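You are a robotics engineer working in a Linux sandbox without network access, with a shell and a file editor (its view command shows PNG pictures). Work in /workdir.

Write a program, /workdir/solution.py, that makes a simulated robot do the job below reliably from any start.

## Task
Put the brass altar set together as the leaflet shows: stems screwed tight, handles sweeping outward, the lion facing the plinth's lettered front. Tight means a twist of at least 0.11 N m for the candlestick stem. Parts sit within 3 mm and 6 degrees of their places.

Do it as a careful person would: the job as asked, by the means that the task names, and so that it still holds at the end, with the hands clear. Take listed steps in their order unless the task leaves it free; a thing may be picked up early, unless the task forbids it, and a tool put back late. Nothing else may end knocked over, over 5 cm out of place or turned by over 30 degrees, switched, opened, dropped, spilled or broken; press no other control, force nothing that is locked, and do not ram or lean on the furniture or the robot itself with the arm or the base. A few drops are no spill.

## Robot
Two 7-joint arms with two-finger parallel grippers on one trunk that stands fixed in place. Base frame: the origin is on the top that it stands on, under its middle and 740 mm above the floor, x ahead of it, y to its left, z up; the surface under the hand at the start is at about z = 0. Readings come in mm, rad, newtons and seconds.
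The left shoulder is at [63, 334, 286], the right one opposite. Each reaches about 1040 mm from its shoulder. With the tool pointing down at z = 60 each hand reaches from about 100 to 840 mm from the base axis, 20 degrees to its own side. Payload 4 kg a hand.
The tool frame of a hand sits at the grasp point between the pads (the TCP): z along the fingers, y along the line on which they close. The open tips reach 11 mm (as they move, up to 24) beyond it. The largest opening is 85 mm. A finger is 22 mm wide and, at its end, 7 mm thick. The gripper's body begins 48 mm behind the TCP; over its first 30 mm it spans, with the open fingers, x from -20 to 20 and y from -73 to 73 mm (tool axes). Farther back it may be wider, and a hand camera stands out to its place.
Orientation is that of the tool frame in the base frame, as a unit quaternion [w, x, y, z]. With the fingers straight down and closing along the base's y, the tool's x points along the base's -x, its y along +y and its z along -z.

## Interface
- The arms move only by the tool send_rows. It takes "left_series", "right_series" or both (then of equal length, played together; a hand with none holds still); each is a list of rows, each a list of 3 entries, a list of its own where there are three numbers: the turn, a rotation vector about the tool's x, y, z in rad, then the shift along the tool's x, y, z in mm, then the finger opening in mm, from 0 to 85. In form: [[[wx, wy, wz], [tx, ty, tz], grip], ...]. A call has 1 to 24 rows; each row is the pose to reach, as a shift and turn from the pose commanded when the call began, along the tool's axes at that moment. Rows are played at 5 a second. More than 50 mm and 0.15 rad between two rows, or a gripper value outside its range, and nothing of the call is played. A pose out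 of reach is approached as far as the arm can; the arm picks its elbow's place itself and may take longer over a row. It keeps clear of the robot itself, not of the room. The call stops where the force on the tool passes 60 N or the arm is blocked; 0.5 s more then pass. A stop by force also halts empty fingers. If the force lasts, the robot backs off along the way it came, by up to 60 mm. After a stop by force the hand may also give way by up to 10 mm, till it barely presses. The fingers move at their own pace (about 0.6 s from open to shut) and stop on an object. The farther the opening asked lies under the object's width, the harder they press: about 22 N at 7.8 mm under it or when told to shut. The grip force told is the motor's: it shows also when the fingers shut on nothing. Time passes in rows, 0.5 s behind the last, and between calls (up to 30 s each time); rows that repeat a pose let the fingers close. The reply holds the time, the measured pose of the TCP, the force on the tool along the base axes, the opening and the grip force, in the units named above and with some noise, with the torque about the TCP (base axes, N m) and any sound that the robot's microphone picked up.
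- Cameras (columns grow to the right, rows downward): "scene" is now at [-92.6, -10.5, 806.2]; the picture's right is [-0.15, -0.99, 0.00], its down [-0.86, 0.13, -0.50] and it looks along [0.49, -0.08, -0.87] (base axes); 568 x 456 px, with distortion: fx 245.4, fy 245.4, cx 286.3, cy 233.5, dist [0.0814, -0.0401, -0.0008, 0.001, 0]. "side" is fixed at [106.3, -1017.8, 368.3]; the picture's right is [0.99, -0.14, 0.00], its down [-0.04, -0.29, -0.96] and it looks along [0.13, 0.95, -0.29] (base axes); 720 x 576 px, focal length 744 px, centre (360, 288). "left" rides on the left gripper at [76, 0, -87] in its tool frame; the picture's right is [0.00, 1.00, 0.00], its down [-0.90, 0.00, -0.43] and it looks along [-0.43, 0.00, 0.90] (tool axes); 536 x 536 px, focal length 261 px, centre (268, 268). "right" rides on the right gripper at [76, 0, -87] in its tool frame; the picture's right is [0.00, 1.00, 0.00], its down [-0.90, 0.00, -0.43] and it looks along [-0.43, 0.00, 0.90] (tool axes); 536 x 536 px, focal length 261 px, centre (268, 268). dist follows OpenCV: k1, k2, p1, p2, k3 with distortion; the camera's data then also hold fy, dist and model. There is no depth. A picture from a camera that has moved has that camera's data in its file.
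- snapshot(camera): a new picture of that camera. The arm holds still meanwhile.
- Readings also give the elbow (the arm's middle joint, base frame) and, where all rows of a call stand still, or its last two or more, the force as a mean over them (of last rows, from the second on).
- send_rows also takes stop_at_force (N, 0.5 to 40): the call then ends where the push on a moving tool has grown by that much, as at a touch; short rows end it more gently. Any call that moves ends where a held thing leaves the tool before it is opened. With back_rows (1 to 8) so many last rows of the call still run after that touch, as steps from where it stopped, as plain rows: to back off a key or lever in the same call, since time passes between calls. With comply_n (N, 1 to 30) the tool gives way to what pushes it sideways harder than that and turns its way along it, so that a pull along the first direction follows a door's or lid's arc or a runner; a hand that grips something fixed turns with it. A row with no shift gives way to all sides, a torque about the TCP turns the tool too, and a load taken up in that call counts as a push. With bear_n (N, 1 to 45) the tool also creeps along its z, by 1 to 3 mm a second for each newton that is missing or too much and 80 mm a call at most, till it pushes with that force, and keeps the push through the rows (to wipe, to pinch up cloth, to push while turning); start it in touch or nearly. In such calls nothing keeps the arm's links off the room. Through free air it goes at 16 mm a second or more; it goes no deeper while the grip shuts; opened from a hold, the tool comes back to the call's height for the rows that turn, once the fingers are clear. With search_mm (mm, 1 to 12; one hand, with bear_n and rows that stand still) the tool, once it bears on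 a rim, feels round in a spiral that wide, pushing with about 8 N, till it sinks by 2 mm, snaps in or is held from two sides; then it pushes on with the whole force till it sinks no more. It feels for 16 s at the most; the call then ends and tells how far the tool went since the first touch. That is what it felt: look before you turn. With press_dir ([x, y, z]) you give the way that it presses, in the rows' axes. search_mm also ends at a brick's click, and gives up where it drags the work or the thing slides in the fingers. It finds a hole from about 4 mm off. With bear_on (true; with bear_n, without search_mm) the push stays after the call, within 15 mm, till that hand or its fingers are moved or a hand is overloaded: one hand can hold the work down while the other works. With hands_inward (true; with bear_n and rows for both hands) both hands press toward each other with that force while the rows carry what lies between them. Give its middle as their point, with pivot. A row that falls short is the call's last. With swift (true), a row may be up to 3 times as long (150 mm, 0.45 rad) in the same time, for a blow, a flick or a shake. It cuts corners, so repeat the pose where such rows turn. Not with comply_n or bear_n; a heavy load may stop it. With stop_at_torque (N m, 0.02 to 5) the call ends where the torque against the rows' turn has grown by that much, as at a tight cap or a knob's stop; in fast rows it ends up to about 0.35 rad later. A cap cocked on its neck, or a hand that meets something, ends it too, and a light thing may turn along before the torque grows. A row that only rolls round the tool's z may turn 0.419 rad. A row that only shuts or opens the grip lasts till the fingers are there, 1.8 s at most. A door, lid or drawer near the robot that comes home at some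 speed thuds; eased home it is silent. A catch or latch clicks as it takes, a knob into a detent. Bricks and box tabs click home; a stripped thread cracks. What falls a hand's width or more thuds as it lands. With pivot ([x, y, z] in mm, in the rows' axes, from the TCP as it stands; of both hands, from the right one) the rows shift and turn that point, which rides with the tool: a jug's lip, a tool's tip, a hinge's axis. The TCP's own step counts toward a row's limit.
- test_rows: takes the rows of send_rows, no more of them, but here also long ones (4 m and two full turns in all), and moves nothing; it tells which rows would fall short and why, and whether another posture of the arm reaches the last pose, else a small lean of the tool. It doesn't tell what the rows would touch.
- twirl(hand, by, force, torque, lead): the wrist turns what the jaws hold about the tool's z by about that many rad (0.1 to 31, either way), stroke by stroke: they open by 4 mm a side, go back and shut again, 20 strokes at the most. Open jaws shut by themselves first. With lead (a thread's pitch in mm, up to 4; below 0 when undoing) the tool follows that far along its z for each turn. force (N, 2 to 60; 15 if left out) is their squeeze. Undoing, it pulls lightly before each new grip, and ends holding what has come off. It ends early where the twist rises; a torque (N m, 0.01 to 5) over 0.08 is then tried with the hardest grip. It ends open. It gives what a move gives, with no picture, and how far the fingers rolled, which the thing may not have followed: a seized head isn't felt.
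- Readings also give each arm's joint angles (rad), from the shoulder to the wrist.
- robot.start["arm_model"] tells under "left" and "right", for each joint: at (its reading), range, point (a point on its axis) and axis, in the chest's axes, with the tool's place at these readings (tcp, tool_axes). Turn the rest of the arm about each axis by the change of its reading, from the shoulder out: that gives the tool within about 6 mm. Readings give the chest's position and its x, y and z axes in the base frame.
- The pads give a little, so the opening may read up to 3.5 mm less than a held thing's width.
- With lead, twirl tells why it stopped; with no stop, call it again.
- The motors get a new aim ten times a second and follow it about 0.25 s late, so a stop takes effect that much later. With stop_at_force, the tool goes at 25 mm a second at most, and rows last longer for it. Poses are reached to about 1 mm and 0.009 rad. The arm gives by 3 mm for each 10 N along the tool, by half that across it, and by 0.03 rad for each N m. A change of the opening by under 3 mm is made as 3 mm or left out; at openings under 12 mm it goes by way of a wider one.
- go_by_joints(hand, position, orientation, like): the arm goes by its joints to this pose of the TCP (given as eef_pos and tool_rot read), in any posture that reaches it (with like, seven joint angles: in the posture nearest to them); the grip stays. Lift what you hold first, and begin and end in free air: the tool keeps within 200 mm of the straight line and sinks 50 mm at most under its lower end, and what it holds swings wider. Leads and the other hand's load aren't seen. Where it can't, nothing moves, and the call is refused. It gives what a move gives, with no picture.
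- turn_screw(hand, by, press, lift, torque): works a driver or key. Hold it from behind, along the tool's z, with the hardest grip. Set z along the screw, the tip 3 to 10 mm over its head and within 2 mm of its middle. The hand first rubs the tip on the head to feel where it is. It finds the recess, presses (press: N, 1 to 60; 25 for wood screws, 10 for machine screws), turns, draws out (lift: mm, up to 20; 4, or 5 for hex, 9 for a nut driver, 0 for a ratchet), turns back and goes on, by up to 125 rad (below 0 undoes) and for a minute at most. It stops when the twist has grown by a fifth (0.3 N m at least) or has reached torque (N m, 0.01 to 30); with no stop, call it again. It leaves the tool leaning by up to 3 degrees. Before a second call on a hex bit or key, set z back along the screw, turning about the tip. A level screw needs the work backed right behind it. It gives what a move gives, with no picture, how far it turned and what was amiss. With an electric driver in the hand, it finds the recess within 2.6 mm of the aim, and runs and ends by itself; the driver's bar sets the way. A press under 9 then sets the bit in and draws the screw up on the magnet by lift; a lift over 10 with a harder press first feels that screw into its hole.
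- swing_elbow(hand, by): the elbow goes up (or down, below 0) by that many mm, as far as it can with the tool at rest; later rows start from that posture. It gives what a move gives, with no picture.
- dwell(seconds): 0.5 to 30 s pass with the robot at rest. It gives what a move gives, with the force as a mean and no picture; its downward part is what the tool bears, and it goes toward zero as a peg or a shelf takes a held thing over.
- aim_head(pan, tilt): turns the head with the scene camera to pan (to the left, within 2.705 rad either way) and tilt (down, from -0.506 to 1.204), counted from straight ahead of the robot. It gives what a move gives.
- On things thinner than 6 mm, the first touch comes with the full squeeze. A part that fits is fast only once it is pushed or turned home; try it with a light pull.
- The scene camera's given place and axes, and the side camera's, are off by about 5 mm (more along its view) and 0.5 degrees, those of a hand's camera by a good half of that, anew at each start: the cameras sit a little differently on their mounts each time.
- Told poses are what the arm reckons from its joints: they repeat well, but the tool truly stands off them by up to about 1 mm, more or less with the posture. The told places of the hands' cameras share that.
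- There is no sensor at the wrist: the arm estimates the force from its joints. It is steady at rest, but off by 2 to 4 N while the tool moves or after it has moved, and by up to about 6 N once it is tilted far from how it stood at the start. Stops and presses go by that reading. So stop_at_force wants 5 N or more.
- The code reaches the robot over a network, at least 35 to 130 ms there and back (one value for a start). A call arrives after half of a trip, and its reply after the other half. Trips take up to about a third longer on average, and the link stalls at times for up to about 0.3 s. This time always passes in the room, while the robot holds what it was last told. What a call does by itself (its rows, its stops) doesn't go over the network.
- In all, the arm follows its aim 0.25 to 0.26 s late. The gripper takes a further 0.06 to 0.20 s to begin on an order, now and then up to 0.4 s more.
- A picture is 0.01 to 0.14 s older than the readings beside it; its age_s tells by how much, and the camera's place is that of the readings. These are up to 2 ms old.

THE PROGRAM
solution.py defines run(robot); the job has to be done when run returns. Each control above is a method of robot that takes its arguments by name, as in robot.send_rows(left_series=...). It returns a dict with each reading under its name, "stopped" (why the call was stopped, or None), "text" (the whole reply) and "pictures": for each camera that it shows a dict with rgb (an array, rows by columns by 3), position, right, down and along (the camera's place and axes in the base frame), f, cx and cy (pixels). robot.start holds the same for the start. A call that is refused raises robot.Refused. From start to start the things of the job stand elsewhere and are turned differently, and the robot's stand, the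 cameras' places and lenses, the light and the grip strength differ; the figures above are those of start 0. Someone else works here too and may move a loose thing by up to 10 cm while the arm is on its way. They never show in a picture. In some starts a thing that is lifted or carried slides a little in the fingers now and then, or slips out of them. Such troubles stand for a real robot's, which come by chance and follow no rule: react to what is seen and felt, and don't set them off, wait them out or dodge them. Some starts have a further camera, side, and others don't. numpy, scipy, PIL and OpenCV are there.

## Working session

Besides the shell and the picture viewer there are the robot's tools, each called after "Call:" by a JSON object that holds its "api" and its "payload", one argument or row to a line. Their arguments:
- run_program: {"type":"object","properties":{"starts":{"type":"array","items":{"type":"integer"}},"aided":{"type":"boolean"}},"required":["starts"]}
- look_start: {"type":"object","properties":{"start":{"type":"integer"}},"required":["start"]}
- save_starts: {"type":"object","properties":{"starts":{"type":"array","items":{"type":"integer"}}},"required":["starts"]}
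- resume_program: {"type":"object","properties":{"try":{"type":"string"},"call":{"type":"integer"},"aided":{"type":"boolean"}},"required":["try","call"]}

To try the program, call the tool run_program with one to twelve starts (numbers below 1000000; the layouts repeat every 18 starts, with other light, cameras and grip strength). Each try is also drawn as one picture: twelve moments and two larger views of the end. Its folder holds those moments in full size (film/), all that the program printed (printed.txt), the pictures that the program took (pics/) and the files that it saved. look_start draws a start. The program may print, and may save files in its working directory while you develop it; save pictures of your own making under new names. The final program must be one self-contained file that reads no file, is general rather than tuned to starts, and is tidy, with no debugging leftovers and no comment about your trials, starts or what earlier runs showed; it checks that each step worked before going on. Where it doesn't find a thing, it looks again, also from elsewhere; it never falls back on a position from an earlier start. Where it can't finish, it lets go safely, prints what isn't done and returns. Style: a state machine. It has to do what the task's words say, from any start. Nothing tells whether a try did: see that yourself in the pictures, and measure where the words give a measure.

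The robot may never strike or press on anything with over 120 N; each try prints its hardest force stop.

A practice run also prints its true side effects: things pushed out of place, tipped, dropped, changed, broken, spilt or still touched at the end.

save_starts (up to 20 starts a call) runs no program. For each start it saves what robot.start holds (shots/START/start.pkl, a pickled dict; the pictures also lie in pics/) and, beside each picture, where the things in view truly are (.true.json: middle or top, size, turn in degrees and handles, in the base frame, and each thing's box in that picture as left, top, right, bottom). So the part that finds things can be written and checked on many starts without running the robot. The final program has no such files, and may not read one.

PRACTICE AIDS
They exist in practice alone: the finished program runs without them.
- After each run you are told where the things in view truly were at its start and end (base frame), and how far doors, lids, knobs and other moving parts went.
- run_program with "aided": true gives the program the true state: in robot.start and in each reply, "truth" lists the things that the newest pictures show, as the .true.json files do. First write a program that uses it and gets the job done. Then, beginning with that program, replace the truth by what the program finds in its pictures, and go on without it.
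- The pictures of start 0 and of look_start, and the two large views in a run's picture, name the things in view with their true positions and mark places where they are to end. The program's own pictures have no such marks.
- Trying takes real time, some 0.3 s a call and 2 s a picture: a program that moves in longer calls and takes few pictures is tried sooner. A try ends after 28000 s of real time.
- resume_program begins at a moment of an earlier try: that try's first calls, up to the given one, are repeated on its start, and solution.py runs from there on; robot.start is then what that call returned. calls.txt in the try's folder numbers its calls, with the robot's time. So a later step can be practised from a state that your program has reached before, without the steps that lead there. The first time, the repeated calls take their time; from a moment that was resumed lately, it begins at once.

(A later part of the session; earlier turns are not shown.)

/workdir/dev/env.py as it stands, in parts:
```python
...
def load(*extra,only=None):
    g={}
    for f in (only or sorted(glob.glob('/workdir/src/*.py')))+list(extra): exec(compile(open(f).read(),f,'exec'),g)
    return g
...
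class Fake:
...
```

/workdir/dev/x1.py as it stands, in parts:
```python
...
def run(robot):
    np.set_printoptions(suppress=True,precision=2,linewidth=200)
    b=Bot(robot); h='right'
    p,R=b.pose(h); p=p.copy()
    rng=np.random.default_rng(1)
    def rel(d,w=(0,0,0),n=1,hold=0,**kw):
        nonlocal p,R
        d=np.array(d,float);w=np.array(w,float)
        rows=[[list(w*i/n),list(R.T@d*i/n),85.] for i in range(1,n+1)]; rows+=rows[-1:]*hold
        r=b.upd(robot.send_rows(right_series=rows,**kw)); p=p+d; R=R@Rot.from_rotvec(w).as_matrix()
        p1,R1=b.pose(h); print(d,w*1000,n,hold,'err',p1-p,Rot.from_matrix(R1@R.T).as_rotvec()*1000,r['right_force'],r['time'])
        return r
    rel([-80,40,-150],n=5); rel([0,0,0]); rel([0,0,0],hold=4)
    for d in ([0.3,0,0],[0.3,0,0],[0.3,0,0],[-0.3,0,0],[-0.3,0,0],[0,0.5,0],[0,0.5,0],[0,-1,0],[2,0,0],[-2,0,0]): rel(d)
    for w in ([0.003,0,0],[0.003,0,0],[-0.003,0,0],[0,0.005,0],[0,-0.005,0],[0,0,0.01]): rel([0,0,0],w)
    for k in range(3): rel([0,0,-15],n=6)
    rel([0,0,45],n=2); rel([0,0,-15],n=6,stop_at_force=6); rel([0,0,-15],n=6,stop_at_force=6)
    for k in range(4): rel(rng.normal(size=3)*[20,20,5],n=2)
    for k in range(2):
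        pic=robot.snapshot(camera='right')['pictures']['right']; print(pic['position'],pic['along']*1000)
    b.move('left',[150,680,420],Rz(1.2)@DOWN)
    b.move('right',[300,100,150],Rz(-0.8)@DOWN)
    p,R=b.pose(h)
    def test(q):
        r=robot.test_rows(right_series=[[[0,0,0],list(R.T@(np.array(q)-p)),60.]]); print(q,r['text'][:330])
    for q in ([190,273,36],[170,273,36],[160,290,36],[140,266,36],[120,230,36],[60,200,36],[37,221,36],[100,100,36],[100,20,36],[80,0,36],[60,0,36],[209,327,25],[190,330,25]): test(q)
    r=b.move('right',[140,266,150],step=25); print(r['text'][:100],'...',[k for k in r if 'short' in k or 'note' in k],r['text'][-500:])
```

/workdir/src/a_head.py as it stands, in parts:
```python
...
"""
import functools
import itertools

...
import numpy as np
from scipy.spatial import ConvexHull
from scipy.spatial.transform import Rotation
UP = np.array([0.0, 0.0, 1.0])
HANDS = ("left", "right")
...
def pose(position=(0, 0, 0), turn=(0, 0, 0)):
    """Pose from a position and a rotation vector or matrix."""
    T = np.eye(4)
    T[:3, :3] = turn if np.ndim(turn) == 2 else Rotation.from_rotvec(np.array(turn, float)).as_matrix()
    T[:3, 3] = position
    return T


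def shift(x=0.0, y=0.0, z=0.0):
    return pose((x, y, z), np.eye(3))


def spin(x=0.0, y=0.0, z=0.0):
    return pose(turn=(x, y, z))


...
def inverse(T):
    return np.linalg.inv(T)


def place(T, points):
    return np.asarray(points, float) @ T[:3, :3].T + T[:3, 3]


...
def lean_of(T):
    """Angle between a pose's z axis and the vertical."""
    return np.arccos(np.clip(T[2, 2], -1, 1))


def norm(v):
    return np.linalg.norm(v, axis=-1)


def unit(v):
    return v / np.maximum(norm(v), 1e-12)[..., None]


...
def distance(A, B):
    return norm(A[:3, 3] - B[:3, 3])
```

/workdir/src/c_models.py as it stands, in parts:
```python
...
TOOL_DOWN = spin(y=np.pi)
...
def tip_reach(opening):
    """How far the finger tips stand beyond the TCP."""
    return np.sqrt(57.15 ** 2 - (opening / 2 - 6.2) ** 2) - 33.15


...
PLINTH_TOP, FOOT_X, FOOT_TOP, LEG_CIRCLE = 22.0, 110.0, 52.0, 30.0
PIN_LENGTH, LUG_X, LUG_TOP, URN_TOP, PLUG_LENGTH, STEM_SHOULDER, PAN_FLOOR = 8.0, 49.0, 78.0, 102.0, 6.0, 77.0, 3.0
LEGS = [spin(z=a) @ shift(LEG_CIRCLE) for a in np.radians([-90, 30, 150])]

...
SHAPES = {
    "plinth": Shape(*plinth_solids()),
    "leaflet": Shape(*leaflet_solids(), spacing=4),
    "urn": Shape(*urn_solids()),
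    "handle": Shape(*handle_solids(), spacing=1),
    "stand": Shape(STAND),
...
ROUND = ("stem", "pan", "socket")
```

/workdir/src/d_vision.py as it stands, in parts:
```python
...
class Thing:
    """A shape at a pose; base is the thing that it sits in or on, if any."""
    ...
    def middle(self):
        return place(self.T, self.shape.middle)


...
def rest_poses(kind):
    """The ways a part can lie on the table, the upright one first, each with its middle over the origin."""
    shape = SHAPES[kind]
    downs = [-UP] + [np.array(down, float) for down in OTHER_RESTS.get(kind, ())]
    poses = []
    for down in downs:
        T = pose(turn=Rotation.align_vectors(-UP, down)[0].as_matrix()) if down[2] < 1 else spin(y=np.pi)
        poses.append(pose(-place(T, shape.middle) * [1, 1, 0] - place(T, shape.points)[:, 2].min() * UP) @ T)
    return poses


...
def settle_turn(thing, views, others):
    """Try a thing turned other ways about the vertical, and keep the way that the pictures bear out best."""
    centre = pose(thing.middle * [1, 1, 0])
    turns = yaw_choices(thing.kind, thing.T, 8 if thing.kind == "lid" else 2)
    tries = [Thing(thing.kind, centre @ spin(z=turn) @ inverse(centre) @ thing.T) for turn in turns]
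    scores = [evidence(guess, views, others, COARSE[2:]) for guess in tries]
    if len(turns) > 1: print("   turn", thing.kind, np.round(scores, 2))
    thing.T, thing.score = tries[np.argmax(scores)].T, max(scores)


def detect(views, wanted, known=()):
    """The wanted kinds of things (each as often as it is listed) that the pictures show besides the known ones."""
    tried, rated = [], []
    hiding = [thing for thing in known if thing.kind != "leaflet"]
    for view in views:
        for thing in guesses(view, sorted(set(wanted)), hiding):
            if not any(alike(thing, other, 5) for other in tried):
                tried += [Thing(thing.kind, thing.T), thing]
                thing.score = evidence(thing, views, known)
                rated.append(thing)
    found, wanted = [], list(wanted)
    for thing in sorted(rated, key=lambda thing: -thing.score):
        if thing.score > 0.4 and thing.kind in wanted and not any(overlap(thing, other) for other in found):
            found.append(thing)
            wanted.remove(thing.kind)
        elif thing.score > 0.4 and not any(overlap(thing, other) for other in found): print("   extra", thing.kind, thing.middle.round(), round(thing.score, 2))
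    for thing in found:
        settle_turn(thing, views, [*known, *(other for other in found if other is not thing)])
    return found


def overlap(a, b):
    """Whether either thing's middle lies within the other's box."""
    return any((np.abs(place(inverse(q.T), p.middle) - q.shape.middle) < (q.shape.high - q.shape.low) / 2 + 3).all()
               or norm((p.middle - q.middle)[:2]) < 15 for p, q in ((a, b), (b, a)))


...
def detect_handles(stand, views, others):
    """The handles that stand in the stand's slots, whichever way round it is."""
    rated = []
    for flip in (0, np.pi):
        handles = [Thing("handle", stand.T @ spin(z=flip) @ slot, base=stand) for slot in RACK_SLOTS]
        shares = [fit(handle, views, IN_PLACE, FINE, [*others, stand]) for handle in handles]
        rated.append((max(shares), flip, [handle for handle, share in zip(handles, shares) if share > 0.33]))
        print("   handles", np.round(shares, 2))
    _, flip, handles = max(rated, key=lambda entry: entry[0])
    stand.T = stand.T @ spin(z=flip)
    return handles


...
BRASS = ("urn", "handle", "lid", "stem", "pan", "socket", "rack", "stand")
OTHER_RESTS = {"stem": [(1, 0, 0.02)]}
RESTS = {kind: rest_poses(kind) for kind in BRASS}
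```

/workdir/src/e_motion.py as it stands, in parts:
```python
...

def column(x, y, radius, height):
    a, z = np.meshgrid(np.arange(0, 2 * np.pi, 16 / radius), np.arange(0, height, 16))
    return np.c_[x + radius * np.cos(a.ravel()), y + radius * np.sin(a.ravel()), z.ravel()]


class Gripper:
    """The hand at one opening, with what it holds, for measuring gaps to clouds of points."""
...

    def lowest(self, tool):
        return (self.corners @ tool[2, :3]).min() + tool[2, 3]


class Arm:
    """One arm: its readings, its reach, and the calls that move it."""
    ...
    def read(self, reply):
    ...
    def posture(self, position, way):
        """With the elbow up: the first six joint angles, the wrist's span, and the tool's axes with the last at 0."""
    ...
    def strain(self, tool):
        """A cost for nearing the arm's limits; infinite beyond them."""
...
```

```bash
cd /workdir; cat > src/f_plan.py <<'E'

# ---------------------------------------------------------------- seats, grasps and the choice among them

SPARE = 14.0                # how much wider than a part the fingers open
STAND_OFFS = (90, 35, 0)    # how far back from a grasp the hand looks at the part
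HOVERS = (70, 25)           # how far over a seat's entry the hand looks at it
TURNS = [spin(z=angle) for angle in np.arange(24) * np.pi / 12]

# Where a part can be held: the point between the pads, the width there, how far the tips may pass that point,
# and the bearings of the hand about the part's z (at 0 the fingers close along the part's y).
HOLDS = {
    "urn": [((0, 0, 100.5), 52, 12, np.arange(12) * np.pi / 6)],
    "handle": [((3, 0, 36), 12, 16, (0, np.pi))],
    "lid": [((0, -1.5, 52), 18.7, 24, (-np.pi / 2, np.pi / 2))],
    "stem": [((0, 0, 75), 21.8, 7, (0,)), ((0, 0, 37), 27, 9, (0,))],
    "pan": [((0, 0, 8.5), 54, 6, (0,))],
    "socket": [((0, 0, 28), 24, 12, (0,))],
}


class Seat:
    """A place for a part: at an offset from the thing in another seat, or from the base frame if there is none.

    The part enters it from above, depth mm before it is home.
    """

    def __init__(self, kind, under=None, offset=np.eye(4), depth=0.0, part=None, cost=0.0):
        self.kind, self.under, self.offset, self.depth, self.part, self.cost = kind, under, offset, depth, part, cost
        self.threaded = kind == "stem" and under is not None

    @property
    def T(self):
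        return self.offset if self.under is None else self.under.part.T @ self.offset

    def poses(self):
        """All the poses in which the part sits right."""
        if self.under is None:
            return [pose(self.T[:3, 3]) @ turn @ pose(turn=self.T[:3, :3]) for turn in TURNS]
        return [self.T @ turn for turn in TURNS] if self.kind in ROUND else [self.T]


def altar_seats(plinth):
    """The seats of the parts, in the leaflet's order."""
    urn = Seat("urn", plinth, shift(z=PLINTH_TOP - PIN_LENGTH), PIN_LENGTH)
    handles = [Seat("handle", urn, spin(z=turn) @ shift(LUG_X, 0, LUG_TOP), TENON_LENGTH) for turn in (0, np.pi)]
    lid = Seat("lid", urn, shift(z=URN_TOP - PLUG_LENGTH), PLUG_LENGTH)
    stems = [Seat("stem", plinth, shift(x, 0, FOOT_TOP), STUD_LENGTH) for x in (-FOOT_X, FOOT_X)]
    pans = [Seat("pan", stem, shift(z=STEM_SHOULDER), PEG_LENGTH) for stem in stems]
    sockets = [Seat("socket", pan, shift(z=PAN_FLOOR), PEG_LENGTH - PAN_FLOOR) for pan in pans]
    return [urn, *handles, lid, *stems, *pans, *sockets]


class Grasp:
    """A pose of the tool in a part's frame, and the part's width between the pads."""

    def __init__(self, T, width, cost):
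        self.T, self.width, self.cost = T, width, cost
        self.shut, self.open = gripper(width), gripper(width + SPARE)


@functools.cache
def gripper(opening):
    return Gripper(opening)


@functools.cache
def grasps(kind):
    """The grasps of a part in which only the pads touch it."""
    cloud, found = SHAPES[kind].cloud, []
    for point, width, depth, bearings in HOLDS[kind]:
        for bearing, pitch, (share, cost) in itertools.product(
                bearings, np.arange(-11, 12) * 0.26, ((1, 0), (0.5, 0.3), (0.1, 0.8))):
            T = pose(point, (0, 0, bearing)) @ TOOL_DOWN @ spin(y=pitch) @ shift(z=share * depth - tip_reach(width))
            if gripper(width + 1.5).gap(T, cloud) > 0.2 and gripper(width + SPARE).gap(T, cloud) > 3:
                found.append(Grasp(T, width, cost))
    return found


def cheapest(options, surcharge):
    """The cost and the result of the cheapest option. Each is a pair of a cost and an item; surcharge gives the
    rest of an item's cost and its result, and is only asked for items that can still win."""
    best = (np.inf, None)
    for cost, item in sorted(options, key=lambda option: option[0]):
        if cost >= best[0]:
            break
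        more, result = surcharge(item)
        if cost + more < best[0]:
            best = (cost + more, result)
    return best


def effort(arm, tool):
    lean = np.pi - lean_of(tool)
    return np.inf if lean > 1.15 else arm.strain(tool) + 1.5 * lean ** 2


def lifted(T, height):
    return shift(z=height) @ T


def tightness(arm, grasp, tool, cloud, swivel=False):
    """A cost for how near the hand comes to things, open on its own line and shut on the vertical."""
    checks = [(grasp.open, tool @ shift(z=-back)) for back in (0, 20, 50, 90)]
    checks += [(grasp.shut, lifted(tool, height)) for height in (0, 25, 50, 80)]
    if grasp.shut.lowest(tool) < 1.2 or not all(np.isfinite(arm.strain(T)) for _, T in checks):
        return np.inf
    if swivel:
        checks += [(grasp.open, tool @ turn) for turn in TURNS[::2]]
    gap = 25.0
    for hand, T in checks:
        gap = hand.gap(T, cloud, gap)
        if gap < 2:
            return np.inf
    return (max(0.0, 14 - gap) / 8) ** 2 + (max(0.0, 20 - grasp.open.lowest(tool, 2)) / 15) ** 2 * 0.2


def coaxial(held):
    """Whether a part at this pose in the tool frame points out along the tool's axis."""
    return np.pi - lean_of(held) < 0.06 and norm(held[:2, 3]) < 4


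def landings(arm, held, seats):
    """The options, with their costs, for bringing a part that has this pose in the tool frame to one of the seats."""
    return [(seat.cost + effort(arm, T @ inverse(held)), (seat, T)) for seat in seats
            if coaxial(held) or not seat.threaded for T in seat.poses()]


def best_landing(arm, grasp, held, options, cloud):
    """The cost of the best of these options, and its seat with the part's pose there."""
    return cheapest(options, lambda landing: (
        tightness(arm, grasp, landing[1] @ inverse(held), cloud, landing[0].threaded), landing))


class Job:
    """One move of a part: the arm, the grasp, and the seats that it may go to."""

    def __init__(self, arm, part, grasp, grip, seats):
        self.arm, self.part, self.grasp, self.grip, self.seats = arm, part, grasp, grip, seats
        self.seat = self.goal = None
        self.views, self.tries = [], 0

    @property
    def key(self):
        """Tells this way of taking the part from clearly different ones."""
        return self.arm.name, self.part.kind, *np.round((self.part.T @ self.grip)[:3, 1:3] * 2).ravel()


def best_job(arms, parts, seats, cloud_for, setbacks):
    """The best way to take one of the parts to one of the seats, if any. Ways that met with setbacks cost more."""
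    def pick_cost(job):
        tool = job.part.T @ job.grip
        return np.inf if abs(tool[2, 1]) > 0.2 else effort(job.arm, tool) + 1.5 * setbacks[job.key]

    def surcharge(option):
        floor, arm, part, grasp, picks, lands = option
        cloud = clouds[arm, part]
        pick, job = cheapest(picks, lambda job: (tightness(arm, grasp, part.T @ job.grip, cloud), job))
        land = best_landing(arm, grasp, inverse(grasp.T), lands, cloud)[0] if job else np.inf
        return pick + land - floor, job

    options, clouds = [], {}
    for arm, part in itertools.product(arms, parts):
        clouds[arm, part] = cloud_for(arm, part)
        for grasp in grasps(part.kind):
            jobs = [Job(arm, part, grasp, turn @ grasp.T, seats) for turn in (TURNS if part.kind in ROUND else TURNS[:1])]
            picks = [(pick_cost(job), job) for job in jobs]
            floor = min(cost for cost, _ in picks)
            if np.isfinite(floor):
                lands = landings(arm, inverse(grasp.T), seats)
                floor += min((cost for cost, _ in lands), default=np.inf)
                options.append((floor + grasp.cost, (floor, arm, part, grasp, picks, lands)))
    return cheapest(options, surcharge)[1]


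def table_seats(part, arms, cloud, count=4):
    """Places on the table with room around them where a part can be stood, the handiest first."""
    low = cKDTree(cloud[cloud[:, 2] < 200, :2])
    rest = RESTS[part.kind][0]
    girth = norm(place(rest, part.shape.points)[:, :2]).max()
    seats = []
    for x, y in itertools.product(range(180, 421, 20), range(-500, 501, 20)):
        room = low.query((x, y))[0] - girth
        ease = min(arm.strain(pose((x, y, 80), (0, 0, np.pi)) @ TOOL_DOWN) for arm in arms)
        if room > 15 and np.isfinite(ease):
            cost = 2 * ease + norm(part.middle[:2] - (x, y)) / 500 + (max(0.0, 70 - room) / 40) ** 2
            seats.append(Seat(part.kind, offset=shift(x, y) @ rest, cost=cost))
    chosen = []
    for seat in sorted(seats, key=lambda seat: seat.cost):
        if len(chosen) < count and all(distance(seat.T, other.T) > 70 for other in chosen):
            chosen.append(seat)
    return chosen
E
python3 - <<'E'
import re
def sub(f,a,b):
    s=open(f).read(); assert a in s,(f,a); open(f,'w').write(s.replace(a,b))
sub('src/a_head.py','import functools\n','import collections\nimport functools\n')
sub('src/a_head.py','from scipy.spatial import ConvexHull','from scipy.spatial import cKDTree')
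sub('src/c_models.py','LEGS = [','TENON_LENGTH, STUD_LENGTH, PEG_LENGTH = 10.5, 9.0, 13.0\nLEGS = [')
sub('src/e_motion.py','''def column(x, y, radius, height):
    a, z = np.meshgrid(np.arange(0, 2 * np.pi, 16 / radius), np.arange(0, height, 16))''','''def column(x, y, radius, bottom, top):
    a, z = np.meshgrid(np.arange(0, 2 * np.pi, 16 / radius), np.arange(bottom, top, 16))''')
sub('src/e_motion.py','''    def lowest(self, tool):
        return (self.corners @ tool[2, :3]).min() + tool[2, 3]''','''    def lowest(self, tool, skip=0):
        """The height of the lowest corner, leaving out so many of the first boxes."""
        return (self.corners[8 * skip:] @ tool[2, :3]).min() + tool[2, 3]''')
sub('src/d_vision.py','''    if len(turns) > 1: print("   turn", thing.kind, np.round(scores, 2))\n''','')
sub('src/d_vision.py','''        elif thing.score > 0.4 and not any(overlap(thing, other) for other in found): print("   extra", thing.kind, thing.middle.round(), round(thing.score, 2))\n''','')
sub('src/d_vision.py','''        print("   handles", np.round(shares, 2))\n''','')
E
cat > dev/world.py <<'E'
import sys,time,glob,pickle,json
sys.path.insert(0,'/workdir')
from dev.env import *
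g=load(); globals().update({k:v for k,v in g.items() if not k.startswith('__')})
np.set_printoptions(suppress=True,precision=2,linewidth=200)
NAMES={'altar plinth':'plinth','brass urn':'urn','lion lid':'lid','drip pan':'pan','candle socket':'socket','candlestick stem':'stem','handle stand':'stand','urn handle':'handle','gift box leaflet':'leaflet','altar set leaflet':'leaflet','xylophone leaflet':'leaflet'}
def true_things(s):
    d=pickle.load(open(sorted(glob.glob(f'/workdir/runs/009_start{s}/survey.pkl')+glob.glob(f'/workdir/runs/01[0-2]_start{s}/survey.pkl'))[-1],'rb')) if s!=14 else dict(truth=sum((json.load(open(f))['things'] for f in glob.glob('/workdir/shots/14/pics/*.true.json')),[]))
    out=[]
    for t in d['truth']:
        k=NAMES.get(t['name'])
        if not k: continue
        yaw=np.radians(t['yaw'])
        if t['tilt']>45: T=pose([*t['centre'][:2],0],(0,0,yaw))@RESTS['stem'][1]
        else:
            m=SHAPES[k].middle*[1,1,0]*(k!='leaflet')
            T=pose([*t['centre'][:2],20 if k=='handle' else 0],(0,0,yaw))@pose(-m)
        th=Thing(k,T)
        if not any(o.kind==k and distance(o.T,T)<20 for o in out): out.append(th)
    return out
E
cat > dev/t_plan.py <<'E'
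from dev.world import *
t0=time.time(); print({k:len(grasps(k)) for k in HOLDS},time.time()-t0)
for s in map(int,sys.argv[1:]):
    things=true_things(s); arms=[Arm(Fake(s),n) for n in HANDS]
    def cloud_for(arm,part=None):
        cl=[place(t.T,t.shape.cloud) for t in things if t is not part]+[column(-5,0,60,0,800)]
        for a in arms: cl+=[column(*a.shoulder[:2],48,0,190),column(*a.shoulder[:2],62,190,345 if a is arm else 750)]
        return np.vstack(cl)
    base=Seat('plinth',part=[t for t in things if t.kind=='plinth'][0]); seats=altar_seats(base); line=[]; t0=time.time()
    for seat in seats:
        for attempt in range(3):
            parts=[t for t in things if t.kind==seat.kind and not any(q.part is t for q in seats)]
            job=best_job(arms,parts,[seat],cloud_for,collections.Counter())
            if job is None:
                for part in parts:
                    job=best_job(arms,[part],table_seats(part,arms,cloud_for(arms[0],part)),cloud_for,collections.Counter())
                    if job: break
            if job is None: line.append(f'!!{seat.kind} NONE{[p.middle.round() for p in parts]}'); seat.part=parts[0]; parts[0].T=seat.T; break
            held=inverse(job.grip); cl=cloud_for(job.arm,job.part)
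            c,(st,T)=best_landing(job.arm,job.grasp,held,landings(job.arm,held,job.seats),cl)
            P=job.part.T@job.grip
            line.append(f"{seat.kind[:3]}{'' if st is seat else '>T'} {job.arm.name[0]} l{np.pi-lean_of(P):.1f} c{effort(job.arm,P)+tightness(job.arm,job.grasp,P,cl):.1f}/{c:.1f}"+(f' d{job.grasp.cost}' if job.grasp.cost else ''))
            job.part.T=T
            if st is seat: seat.part=job.part; break
    print(s,'%.0fs'%(time.time()-t0),'; '.join(line),flush=True)
E
(timeout 500 python3 -m dev.t_plan 0 1 2 3 4 5 6 7 8 > v/a.txt 2>&1 &) ; timeout 500 python3 -m dev.t_plan 9 10 11 12 13 14 15 16 17 > v/b.txt 2>&1; sleep 5; cat v/a.txt v/b.txt
```

```text
{'urn': 480, 'handle': 118, 'lid': 102, 'stem': 124, 'pan': 69, 'socket': 69} 2.592041254043579
0 11s urn r l0.0 c0.1/0.1; han l l0.3 c0.4/0.3; han l l0.0 c0.7/0.3; lid r l0.3 c0.2/0.3; ste r l0.0 c0.8/1.0; ste>T r l0.6 c1.2/1.9 d0.3; ste l l0.0 c0.1/1.0; pan l l0.3 c0.2/0.3 d0.3; pan r l0.3 c0.2/0.2 d0.3; soc l l0.0 c0.1/0.2 d0.3; soc r l0.0 c0.1/0.1 d0.3
1 11s urn r l0.0 c0.1/0.2; han l l0.0 c0.3/0.1; han r l0.0 c0.3/0.2; lid l l0.0 c0.1/0.1; ste r l0.0 c0.1/1.1; ste>T l l0.8 c1.2/2.4 d0.3; ste l l0.0 c0.1/1.0; pan l l0.0 c0.2/0.1; pan r l0.0 c0.2/0.1; soc r l0.0 c0.2/0.3 d0.3; soc r l0.0 c0.4/0.2 d0.3
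2 15s urn r l0.0 c0.1/0.2; han l l0.0 c0.1/0.2; han l l0.0 c0.2/0.1; lid l l0.0 c0.2/0.1; ste r l0.0 c0.1/1.0; ste r l0.0 c0.3/1.1; pan l l0.0 c0.1/0.1; pan l l0.3 c0.2/0.2 d0.3; soc l l0.3 c0.2/0.4 d0.3; soc l l0.3 c0.2/0.4 d0.3
3 7s urn r l0.0 c0.1/0.1; han l l0.3 c0.6/0.2; han r l0.5 c0.9/0.6 d0.3; lid r l0.3 c0.2/0.2; ste r l0.0 c0.1/1.0; !!stem NONE[array([108., 202.,  13.])]; pan r l0.0 c0.2/0.2; pan r l0.0 c0.3/0.1; soc l l0.0 c0.1/0.1 d0.3; soc r l0.3 c0.4/0.4 d0.3
4 12s urn l l0.0 c0.2/0.2; han l l0.3 c0.4/0.3; han l l0.3 c0.6/0.3; lid r l0.0 c0.1/0.2; ste r l0.0 c0.1/1.0; ste>T l l0.8 c1.1/2.1 d0.3; ste r l0.0 c0.1/0.9; pan l l0.0 c0.2/0.1; pan r l0.0 c0.2/0.1; soc l l0.0 c0.2/0.1 d0.3; soc r l0.0 c0.2/0.1 d0.3
5 11s urn r l0.0 c0.1/0.1; han l l0.3 c0.3/0.3; han l l0.3 c0.4/0.7; lid l l0.0 c0.1/0.3; ste r l0.0 c0.1/1.0; ste>T r l0.8 c1.3/1.3 d0.3; ste l l0.0 c0.1/1.0; pan r l0.0 c0.1/0.2; pan r l0.0 c0.2/0.1; soc l l0.0 c0.1/0.2 d0.3; soc r l0.5 c0.6/0.9 d0.3
6 10s urn r l0.0 c0.1/0.1; han r l0.5 c0.7/0.6 d0.3; han>T r l1.0 c1.7/2.3; han l l0.0 c0.2/0.2; lid r l0.0 c0.3/0.1; ste>T l l0.6 c0.6/3.4 d0.3; ste l l0.0 c0.1/0.9; ste>T r l0.8 c1.3/2.3 d0.3; ste r l0.0 c0.1/1.0; pan r l0.0 c0.2/0.1; pan r l0.0 c0.2/0.2; soc l l0.0 c0.1/0.1 d0.3; soc l l0.3 c0.2/0.5 d0.3
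7 11s urn r l0.0 c0.1/0.2; han l l0.3 c0.4/0.3; han r l0.3 c0.2/0.3 d0.3; lid l l0.0 c0.2/0.2; ste>T l l0.8 c1.2/1.9 d0.3; ste r l0.0 c0.1/1.0; ste>T r l0.8 c1.1/2.1 d0.3; ste r l0.0 c0.1/0.9; pan l l0.0 c0.2/0.1; pan r l0.0 c0.3/0.1; soc l l0.0 c0.1/0.1 d0.3; soc r l0.0 c0.1/0.1 d0.3
8 5s urn l l0.0 c0.2/0.2; han r l0.0 c0.1/0.1; han r l0.3 c0.2/0.2 d0.3; lid l l0.3 c0.6/0.3; !!stem NONE[array([277., 175.,  13.]), array([ 366., -404.,   13.])]; !!stem NONE[array([ 366., -404.,   13.])]; pan r l0.0 c0.2/0.1; pan r l0.0 c0.2/0.2; soc r l0.0 c0.3/0.1 d0.3; soc l l0.3 c0.2/0.4 d0.3
{'urn': 480, 'handle': 118, 'lid': 102, 'stem': 124, 'pan': 69, 'socket': 69} 2.4518401622772217
9 11s urn r l0.0 c0.1/0.2; han r l0.5 c0.5/0.5 d0.3; han r l0.5 c1.0/0.6 d0.3; lid l l0.0 c0.1/0.2; ste>T r l0.6 c0.8/2.1 d0.3; ste l l0.0 c0.1/0.9; ste>T l l0.6 c0.9/2.0 d0.3; ste r l0.0 c0.1/0.9; pan l l0.0 c0.2/0.1; pan r l0.0 c0.2/0.1; soc r l0.0 c0.2/0.2 d0.3; soc r l0.3 c0.4/0.4 d0.3
10 11s urn r l0.0 c0.2/0.1; han l l0.3 c0.4/0.3; han l l0.3 c0.9/0.3; lid r l0.0 c0.2/0.1; ste>T l l0.6 c0.6/2.9 d0.3; ste r l0.0 c0.1/1.0; ste>T l l0.8 c1.3/1.3 d0.3; ste r l0.0 c0.1/0.9; pan l l0.0 c0.2/0.1; pan l l0.3 c0.2/0.4 d0.3; soc r l0.0 c0.1/0.2 d0.3; soc r l0.3 c0.4/0.4 d0.3
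11 8s urn l l0.0 c0.2/0.1; han l l0.0 c0.1/0.1; han l l0.0 c0.1/0.1; lid l l0.0 c0.2/0.1; ste>T r l0.6 c1.4/2.2 d0.3; ste l l0.0 c0.1/0.9; !!stem NONE[array([ 359., -197.,   13.])]; pan l l0.3 c0.2/0.2 d0.3; pan l l0.3 c0.2/0.2 d0.3; soc l l0.0 c0.1/0.1 d0.3; soc r l0.5 c0.6/1.0 d0.3
12 11s urn r l0.0 c0.1/0.1; han r l0.0 c0.1/0.1; han r l0.0 c0.4/0.1; lid l l0.3 c0.4/0.4; ste r l0.0 c0.1/0.9; ste>T l l0.6 c1.1/1.9 d0.3; ste r l0.0 c0.2/0.9; pan r l0.0 c0.2/0.1; pan l l0.3 c0.3/0.4 d0.3; soc r l0.0 c0.1/0.1 d0.3; soc r l0.3 c0.2/0.4 d0.3
13 7s urn l l0.0 c0.2/0.1; han l l0.0 c0.1/0.1; han l l0.0 c0.1/0.1; lid l l0.0 c0.1/0.1; ste l l0.0 c0.2/0.9; !!stem NONE[array([158., 304.,  13.])]; pan l l0.0 c0.2/0.1; pan l l0.5 c0.5/0.5 d0.8; soc l l0.0 c0.2/0.1 d0.3; soc r l0.0 c0.1/0.2 d0.3
14 13s urn r l0.0 c0.1/0.1; han r l0.0 c0.1/0.2; han r l0.3 c0.2/0.2 d0.3; lid l l0.3 c0.7/0.3; ste>T l l0.6 c1.6/1.9 d0.3; ste l l0.0 c0.1/1.0; ste>T r l0.8 c1.3/2.1 d0.3; ste r l0.0 c0.1/0.9; pan l l0.0 c0.2/0.2; pan l l0.0 c0.3/0.3; soc r l0.0 c0.2/0.2 d0.3; soc r l0.0 c0.2/0.1 d0.3
15 11s urn l l0.0 c0.1/0.1; han l l0.0 c0.2/0.1; han l l0.0 c0.2/0.1; lid l l0.0 c0.1/0.1; ste l l0.0 c0.1/0.9; ste l l0.0 c0.2/0.9; pan l l0.0 c0.2/0.1; pan l l0.3 c0.2/0.2 d0.3; soc l l0.0 c0.3/0.1 d0.3; soc r l0.0 c0.2/0.2 d0.3
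16 9s urn l l0.0 c0.2/0.1; han r l0.0 c0.1/0.1; han r l0.0 c0.2/0.2; lid r l0.3 c0.4/0.3; ste r l0.0 c0.4/1.0; ste>T l l0.8 c1.1/3.5 d0.3; ste l l0.0 c0.1/0.9; pan l l0.0 c0.2/0.1; pan l l0.3 c0.2/0.3 d0.3; soc l l0.3 c0.2/0.4 d0.3; soc r l0.3 c0.3/0.4 d0.3
17 8s urn l l0.0 c0.2/0.1; han l l0.0 c0.1/0.1; han l l0.0 c0.1/0.1; lid l l0.0 c0.1/0.1; ste l l0.0 c0.2/0.9; ste>T l l0.6 c0.6/3.8 d0.3; ste l l0.0 c0.1/0.9; pan l l0.0 c0.1/0.1; pan r l0.0 c0.3/0.2; soc l l0.3 c0.2/0.4 d0.3; soc r l0.3 c0.6/0.4 d0.3
```

```bash
cd /workdir; python3 - <<'E'
def sub(f,a,b):
    s=open(f).read(); assert a in s,(f,a); open(f,'w').write(s.replace(a,b))
f='src/f_plan.py'
s=open(f).read()
a=s.index('# Where a part can be held'); b=s.index('def altar_seats')
s=s[:a]+'''# Where a part can be held: the point between the pads, the width there, how far the tips may pass that point, the
# bearings of the hand about the part's z (at 0 the fingers close along its y), its largest pitch, and a cost.
HOLDS = {
    "urn": [((0, 0, 100.5), 52, 12, np.arange(12) * np.pi / 6, 1.6, 0)],
    "handle": [((3, 0, 36), 12, 16, (0, np.pi), 1.6, 0), ((-1.5, 0, 21), 15.5, 7, (-np.pi / 2, np.pi / 2), 1.6, 2)],
    "lid": [((0, -1.5, 52), 18.7, 24, (-np.pi / 2, np.pi / 2), 1.6, 0)],
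    "stem": [((0, 0, 75), 21.8, 7, (0,), 0, 0), ((0, 0, 37), 27, 9, (0,), 1.6, 0)],
    "pan": [((0, 0, 8.5), 54, 6, (0,), 1.6, 0)],
    "socket": [((0, 0, 28), 24, 12, (0,), 1.6, 0)],
}


class Seat:
    """A place for a part: at an offset from the thing in another seat, or from the base frame if there is none.

    The part enters it from above, depth mm before it is home. If it is free, the part may face any way.
    """

    def __init__(self, kind, under=None, offset=np.eye(4), depth=0.0, free=False, cost=0.0, part=None):
        self.kind, self.under, self.offset, self.depth, self.cost, self.part = kind, under, offset, depth, cost, part
        self.turns = TURNS if free else TURNS[:1]
        self.threaded = kind == "stem" and under is not None

    @property
    def T(self):
        return self.offset if self.under is None else self.under.part.T @ self.offset


'''+s[b:]
s=s.replace('STUD_LENGTH) for x','STUD_LENGTH, True) for x').replace('PEG_LENGTH) for stem','PEG_LENGTH, True) for stem').replace('PEG_LENGTH - PAN_FLOOR) for','PEG_LENGTH - PAN_FLOOR, True) for')
s=s.replace('''    for point, width, depth, bearings in HOLDS[kind]:
        for bearing, pitch, (share, cost) in itertools.product(
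                bearings, np.arange(-11, 12) * 0.26, ((1, 0), (0.5, 0.3), (0.1, 0.8))):''','''    for point, width, depth, bearings, most, cost in HOLDS[kind]:
        pitches = np.arange(-(most // 0.26), most // 0.26 + 1) * 0.26
        for bearing, pitch, share in itertools.product(bearings, pitches, (1, 0.5, 0.1)):''').replace('Grasp(T, width, cost))','Grasp(T, width, cost + (1 - share) ** 2))')
s=s.replace('''    return [(seat.cost + effort(arm, T @ inverse(held)), (seat, T)) for seat in seats
            if coaxial(held) or not seat.threaded for T in seat.poses()]''','''    places = [(seat, seat.T @ turn) for seat in seats if coaxial(held) or not seat.threaded for turn in seat.turns]
    return [(seat.cost + effort(arm, T @ inverse(held)), (seat, T)) for seat, T in places]''')
a=s.index('def best_job'); 
s=s[:a]+'''def best_job(arms, part, seats, cloud_for, setbacks):
    """The cost of the best way to take a part to one of the seats, and that job. Ways that went wrong cost more."""
    def pick_cost(job):
        tool = part.T @ job.grip
        return np.inf if abs(tool[2, 1]) > 0.2 else effort(job.arm, tool) + 1.5 * setbacks[job.key]

    def surcharge(option):
        floor, arm, grasp, picks, lands = option
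        pick, job = cheapest(picks, lambda job: (tightness(arm, grasp, part.T @ job.grip, clouds[arm]), job))
        land = best_landing(arm, grasp, inverse(grasp.T), lands, clouds[arm])[0] if job else np.inf
        return pick + land - floor, job

    options, clouds = [], {arm: cloud_for(arm, part) for arm in arms}
    for arm, grasp in itertools.product(arms, grasps(part.kind)):
        jobs = [Job(arm, part, grasp, turn @ grasp.T, seats) for turn in (TURNS if part.kind in ROUND else TURNS[:1])]
        picks = [(pick_cost(job), job) for job in jobs]
        floor = min(cost for cost, _ in picks)
        if np.isfinite(floor):
            lands = landings(arm, inverse(grasp.T), seats)
            floor += min((cost for cost, _ in lands), default=np.inf)
            options.append((floor + grasp.cost, (floor, arm, grasp, picks, lands)))
    return cheapest(options, surcharge)


def table_seats(part, rest, arms, cloud, count=8):
    """Places on the table for a part in a rest pose, where there is room to take it up again from over its top."""
    around, standing = cKDTree(cloud), lean_of(rest) < 0.1
    seats = []
    for x, y, turn in itertools.product(range(180, 421, 30), range(-510, 511, 30), TURNS[:1] if standing else TURNS[::2]):
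        T = shift(x, y) @ turn @ rest
        middle, way = place(T, part.shape.middle), -unit(T[:3, 2] + UP)
        room = around.query([middle, middle - 110 * way, middle - 220 * way])[0] - [part.shape.radius, 50, 50]
        if room.min() > 10:
            ease = min(effort(arm, pose(middle, arm.posture(middle, way)[2])) for arm in arms)
            cost = 2 * ease + norm(part.middle[:2] - (x, y)) / 500 + (max(0.0, 60 - room.min()) / 40) ** 2
            seats.append(Seat(part.kind, offset=T, free=standing, cost=cost))
    chosen = []
    for seat in sorted(seats, key=lambda seat: seat.cost):
        if len(chosen) < count and np.isfinite(seat.cost) and all(distance(seat.T, other.T) > 70 for other in chosen):
            chosen.append(seat)
    return chosen
'''
open(f,'w').write(s)
sub('src/d_vision.py','''    """The ways a part can lie on the table, the upright one first, each with its middle over the origin."""
    shape = SHAPES[kind]
    downs = [-UP] + [np.array(down, float) for down in OTHER_RESTS.get(kind, ())]
    poses = []
    for down in downs:''','''    """The ways a part can stand or lie on the table, each with its middle over the origin."""
    shape = SHAPES[kind]
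    poses = []
    for down in np.array(DOWNS.get(kind, [-UP]), float):''')
sub('src/d_vision.py','''OTHER_RESTS = {"stem": [(1, 0, 0.02)]}''','''DOWNS = {"stem": [-UP, (1, 0, 0.02)], "handle": [(0, 1, 0), (0, -1, 0)]}''')
sub('dev/t_plan.py','''            job=best_job(arms,parts,[seat],cloud_for,collections.Counter())
            if job is None:
                for part in parts:
                    job=best_job(arms,[part],table_seats(part,arms,cloud_for(arms[0],part)),cloud_for,collections.Counter())
                    if job: break
''','''            opn=[q for q in seats if q.kind==seat.kind and not q.part]; C=collections.Counter()
            jobs=[j for j in (best_job(arms,p,opn,cloud_for,C) for p in parts) if j[1]]
            job=max(jobs,key=lambda j:j[0])[1] if jobs else None
            if job is None:
                for rest,part in itertools.product(RESTS[seat.kind],parts):
                    job=best_job(arms,part,table_seats(part,rest,arms,cloud_for(arms[0],part)),cloud_for,C)[1]
                    if job: break
''')
sub('dev/t_plan.py','''{'' if st is seat else '>T'}''','''{'' if st.under else '>T%d'%np.degrees(lean_of(T))}''')
sub('dev/t_plan.py','if st is seat: seat.part=job.part; break','if st.under: st.part=job.part; break')
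sub('dev/t_plan.py','range(3)','range(4)')
sub('dev/t_plan.py',"d{job.grasp.cost}","d{job.grasp.cost:.1f}")
E
(timeout 500 python3 -m dev.t_plan 0 3 6 8 > v/a.txt 2>&1 &) ; timeout 500 python3 -m dev.t_plan 9 11 13 16 17 > v/b.txt 2>&1; sleep 5; cat v/a.txt v/b.txt
```

```text
{'urn': 468, 'handle': 86, 'lid': 78, 'stem': 42, 'pan': 39, 'socket': 39} 1.412510871887207
0 13s urn r l0.0 c0.1/0.1; han l l0.0 c0.7/0.2; han l l0.3 c0.4/0.5; lid r l0.3 c0.2/0.3; ste r l0.0 c0.8/0.9; ste>T0 l l0.8 c1.2/2.5 d0.2; ste r l0.0 c0.1/1.0; pan l l0.3 c0.2/0.3 d0.2; pan r l0.3 c0.2/0.2 d0.2; soc r l0.0 c0.1/0.1 d0.2; soc l l0.0 c0.1/0.2 d0.2
3 13s urn r l0.0 c0.1/0.1; han r l0.5 c0.9/0.5 d0.2; han r l0.3 c0.6/0.3 d0.2; lid r l0.3 c0.2/0.2; ste r l0.0 c0.1/0.9; ste>T91 r l0.0 c0.5/3.0; ste>T0 l l0.6 c0.6/3.7 d0.2; ste r l0.0 c0.1/1.0; pan r l0.0 c0.3/0.1; pan r l0.0 c0.2/0.2; soc r l0.3 c0.4/0.4 d0.2; soc l l0.0 c0.1/0.1 d0.2
{'urn': 468, 'handle': 86, 'lid': 78, 'stem': 42, 'pan': 39, 'socket': 39} 1.350109577178955
9 14s urn r l0.0 c0.1/0.2; han r l0.5 c1.0/0.5 d0.2; han r l0.5 c0.5/0.6 d0.2; lid l l0.0 c0.1/0.2; ste>T0 r l0.6 c0.8/2.3 d0.2; ste l l0.0 c0.1/0.9; ste>T0 l l0.6 c0.8/2.2 d0.2; ste r l0.0 c0.1/0.9; pan l l0.0 c0.2/0.1; pan r l0.0 c0.2/0.1; soc r l0.3 c0.4/0.4 d0.2; soc r l0.0 c0.2/0.2 d0.2
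11 14s urn l l0.0 c0.2/0.1; han l l0.0 c0.1/0.1; han l l0.0 c0.1/0.1; lid l l0.0 c0.2/0.1; ste>T0 r l0.6 c1.6/2.5 d0.2; ste l l0.0 c0.1/0.9; ste>T91 r l0.0 c0.3/2.3; ste>T0 l l0.6 c0.8/2.1 d0.2; ste r l0.0 c0.1/1.0; pan l l0.3 c0.2/0.2 d0.2; pan r l0.0 c0.2/0.2; soc r l0.5 c0.6/1.0 d0.2; soc l l0.0 c0.1/0.1 d0.2
Traceback (most recent call last):
  File "/workdir/dev/t_plan.py", line 14, in <module>
    jobs=[j for j in (best_job(arms,p,opn,cloud_for,C) for p in parts) if j[1]]
                     ^^^^^^^^^^^^^^^^^^^^^^^^^^^^^^^^^^^^^^^^^^^^^^^^^
  File "/workdir/dev/t_plan.py", line 14, in <genexpr>
    jobs=[j for j in (best_job(arms,p,opn,cloud_for,C) for p in parts) if j[1]]
                      ~~~~~~~~^^^^^^^^^^^^^^^^^^^^^^^^
  File "/workdir/src/f_plan.py", line 161, in best_job
    lands = landings(arm, inverse(grasp.T), seats)
  File "/workdir/src/f_plan.py", line 119, in landings
    places = [(seat, seat.T @ turn) for seat in seats if coaxial(held) or not seat.threaded for turn in seat.turns]
                     ^^^^^^
  File "/workdir/src/f_plan.py", line 34, in T
    return self.offset if self.under is None else self.under.part.T @ self.offset
                                                  ^^^^^^^^^^^^^^^^^
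AttributeError: 'NoneType' object has no attribute 'T'
```

```bash
cd /workdir; python3 - <<'E'
def sub(f,a,b):
    s=open(f).read(); assert a in s,(f,a); open(f,'w').write(s.replace(a,b))
f='src/f_plan.py'
sub(f,'27, 9, (0,), 1.6, 0)','27, 9, (0,), 2.7, 0)')
sub(f,'np.pi / 2), 1.6, 2)','np.pi / 2), 2.7, 2)')
sub(f,'24, 12, (0,), 1.6, 0)','24, 12, (0,), 2.7, 0)')
sub('dev/t_plan.py','seat.part=parts[0]; parts[0].T=seat.T;','opn[0].part=parts[0]; parts[0].T=opn[0].T;')
E
(timeout 500 python3 -m dev.t_plan 6 8 > v/a.txt 2>&1 &) ; timeout 500 python3 -m dev.t_plan 13 16 17 > v/b.txt 2>&1; sleep 5; cat v/a.txt v/b.txt
```

```text
{'urn': 468, 'handle': 98, 'lid': 78, 'stem': 66, 'pan': 39, 'socket': 63} 2.2944703102111816
6 20s urn r l0.0 c0.1/0.1; han r l0.5 c0.7/0.6 d0.2; !!handle NONE[array([ 164., -335.,   46.])]; lid r l0.0 c0.3/0.1; ste>T0 l l0.6 c0.6/3.1 d0.2; ste r l0.0 c0.1/0.9; ste>T91 r l0.2 c0.2/2.3; ste>T0 r l0.8 c1.1/2.5 d0.2; ste r l0.0 c0.1/1.0; pan r l0.0 c0.2/0.1; pan r l0.0 c0.2/0.2; soc l l0.3 c0.2/0.4 d0.2; soc l l0.0 c0.1/0.2 d0.2
8 16s urn l l0.0 c0.2/0.2; han r l0.3 c0.2/0.2 d0.2; han r l0.0 c0.1/0.1; lid l l0.3 c0.6/0.3; ste>T91 r l0.0 c0.3/2.4; ste>T0 r l0.6 c1.4/2.8 d0.2; ste l l0.0 c0.1/1.0; ste>T91 r l0.0 c0.4/2.4; ste>T0 l l0.8 c1.4/1.4 d0.2; ste r l0.0 c0.1/0.9; pan r l0.0 c0.2/0.1; pan r l0.0 c0.2/0.2; soc l l0.3 c0.2/0.5 d0.2; soc r l0.0 c0.3/0.1 d0.2
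8 19s urn l l0.0 c0.2/0.2; han r l0.3 c0.2/0.2 d0.2; han r l0.0 c0.1/0.1; lid l l0.3 c0.6/0.3; ste>T91 r l0.0 c0.3/2.4; ste>T0 r l0.6 c1.4/2.8 d0.2; ste l l0.0 c0.1/1.0; ste>T91 r l0.0 c0.4/2.4; ste>T0 l l0.8 c1.4/1.4 d0.2; ste r l0.0 c0.1/0.9; pan r l0.0 c0.2/0.1; pan r l0.0 c0.2/0.2; soc l l0.3 c0.2/0.5 d0.2; soc r l0.0 c0.3/0.1 d0.2
{'urn': 468, 'handle': 98, 'lid': 78, 'stem': 66, 'pan': 39, 'socket': 63} 2.29949951171875
13 14s urn l l0.0 c0.2/0.1; han l l0.0 c0.1/0.1; han l l0.0 c0.1/0.1; lid l l0.0 c0.1/0.1; ste r l0.0 c0.1/1.0; ste>T91 r l0.5 c1.2/3.2 d0.2; ste>T0 l l0.8 c1.1/2.3 d0.2; ste l l0.0 c0.2/0.9; pan l l0.5 c0.5/0.5 d0.8; pan l l0.0 c0.2/0.1; soc r l0.0 c0.1/0.2 d0.2; soc l l0.0 c0.2/0.1 d0.2
16 12s urn l l0.0 c0.2/0.1; han r l0.0 c0.1/0.1; han r l0.0 c0.2/0.2; lid r l0.3 c0.4/0.3; ste r l0.0 c0.4/0.9; ste>T0 l l0.8 c1.1/2.5 d0.2; ste l l0.0 c0.2/0.9; pan l l0.3 c0.2/0.2 d0.2; pan l l0.0 c0.2/0.1; soc r l0.3 c0.3/0.4 d0.2; soc l l0.3 c0.2/0.4 d0.2
17 12s urn l l0.0 c0.2/0.1; han l l0.0 c0.1/0.1; han l l0.0 c0.1/0.1; lid l l0.0 c0.1/0.1; ste r l0.0 c0.1/1.0; ste>T0 l l0.6 c0.6/3.6 d0.2; ste l l0.0 c0.3/0.9; pan r l0.0 c0.3/0.2; pan l l0.0 c0.1/0.1; soc r l0.3 c0.6/0.4 d0.2; soc l l0.3 c0.2/0.4 d0.2
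```

```bash
cd /workdir; cat > /tmp/t.py <<'E'
from dev.world import *
for gr in grasps('handle'):
    if gr.cost>=2: print(np.round(gr.T[:3,2],2),np.round(gr.T[:3,0],1),gr.cost,round(gr.shut.lowest(gr.T),1),end=' | ')
print()
s=6;things=true_things(s); arms=[Arm(Fake(s),n) for n in HANDS]
def cloud_for(arm,part=None):
    cl=[place(t.T,t.shape.cloud) for t in things if t is not part]+[column(-5,0,60,0,800)]
    for a in arms: cl+=[column(*a.shoulder[:2],48,0,190),column(*a.shoulder[:2],62,190,345 if a is arm else 750)]
    return np.vstack(cl)
hs=[t for t in things if t.kind=='handle']; print([h.T[:3,3] for h in hs],[t.kind for t in things])
h=min(hs,key=lambda h:h.T[0,3]); things=[t for t in things if t.kind not in('handle','urn')]
for arm in arms:
  for gr in grasps('handle'):
    P=h.T@gr.T; e=effort(arm,P)
    if np.isfinite(e):
        t=tightness(arm,gr,P,cloud_for(arm))
        if np.isfinite(t) or gr.cost>=2: print(arm.name,np.round(P[:3,2],2),np.round(P[:3,0],1),gr.cost,round(e,1),round(t,1))
E
PYTHONPATH=. python3 /tmp/t.py
```

```text
Traceback (most recent call last):
  File "/tmp/t.py", line 1, in <module>
    from dev.world import *
  File "/workdir/dev/world.py", line 4, in <module>
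    g=load(); globals().update({k:v for k,v in g.items() if not k.startswith('__')})
  File "/workdir/dev/env.py", line 4, in load
    for f in (only or sorted(glob.glob('/workdir/src/*.py')))+list(extra): exec(compile(open(f).read(),f,'exec'),g)
                                                                           ~~~~^^^^^^^^^^^^^^^^^^^^^^^^^^^^^^^^^^^^
  File "/workdir/src/a_head.py", line 12, in <module>
    import cv2
ModuleNotFoundError: No module named 'cv2'
```

```bash
cd /workdir; cp /tmp/t.py dev/tmp.py; python3 -m dev.tmp
```

```text
[ 0.   -0.97  0.25] [ 0.  -0.2 -1. ] 2 -115.3 | [ 0.   -0.97  0.25] [ 0.  -0.2 -1. ] 2.25 -116.2 | [ 0.   -0.97  0.25] [ 0.  -0.2 -1. ] 2.81 -116.9 | [ 0.   -1.   -0.01] [-0.  0. -1.] 2 -75.9 | [ 0.   -1.   -0.01] [-0.  0. -1.] 2.25 -75.9 | [ 0.   -1.   -0.01] [-0.  0. -1.] 2.81 -75.9 | [-0.    1.   -0.01] [-0.  0.  1.] 2 -35.9 | [-0.    1.   -0.01] [-0.  0.  1.] 2.25 -35.9 | [-0.    1.   -0.01] [-0.  0.  1.] 2.81 -35.9 | [-0.    0.97  0.25] [ 0.  -0.2  1. ] 2 -115.3 | [-0.    0.97  0.25] [ 0.  -0.2  1. ] 2.25 -116.2 | [-0.    0.97  0.25] [ 0.  -0.2  1. ] 2.81 -116.9 | [0.   0.97 0.25] [ 0.   0.2 -1. ] 2 -115.3 | [0.   0.97 0.25] [ 0.   0.2 -1. ] 2.25 -116.2 | [0.   0.97 0.25] [ 0.   0.2 -1. ] 2.81 -116.9 | [ 0.    1.   -0.01] [-0. -0. -1.] 2 -75.9 | [ 0.    1.   -0.01] [-0. -0. -1.] 2.25 -75.9 | [ 0.    1.   -0.01] [-0. -0. -1.] 2.81 -75.9 | [-0.   -1.   -0.01] [-0. -0.  1.] 2 -35.9 | [-0.   -1.   -0.01] [-0. -0.  1.] 2.25 -35.9 | [-0.   -1.   -0.01] [-0. -0.  1.] 2.81 -35.9 | [-0.   -0.97  0.25] [0.  0.2 1. ] 2 -115.3 | [-0.   -0.97  0.25] [0.  0.2 1. ] 2.25 -116.2 | [-0.   -0.97  0.25] [0.  0.2 1. ] 2.81 -116.9 | 
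[array([ 163.38, -327.88,   20.  ]), array([ 168.38, -392.88,   20.  ])] ['plinth', 'urn', 'handle', 'handle', 'lid', 'pan', 'socket', 'pan', 'socket', 'stem', 'stem', 'leaflet', 'leaflet', 'stand']
right [ 0.08 -0.86 -0.51] [-0.   0.5 -0.9] 0.81 1.7 1.5
right [-0.08  0.86 -0.51] [ 0.  -0.5 -0.9] 0 1.7 0.0
right [-0.08  0.86 -0.51] [ 0.  -0.5 -0.9] 0.25 1.7 0.0
right [-0.08  0.86 -0.51] [ 0.  -0.5 -0.9] 0.81 1.7 0.0
right [-0.06  0.7  -0.71] [ 0.1 -0.7 -0.7] 0 1.5 2.1
right [-0.06  0.7  -0.71] [ 0.1 -0.7 -0.7] 0.25 1.3 1.6
right [-0.06  0.7  -0.71] [ 0.1 -0.7 -0.7] 0.81 1.2 0.8
```

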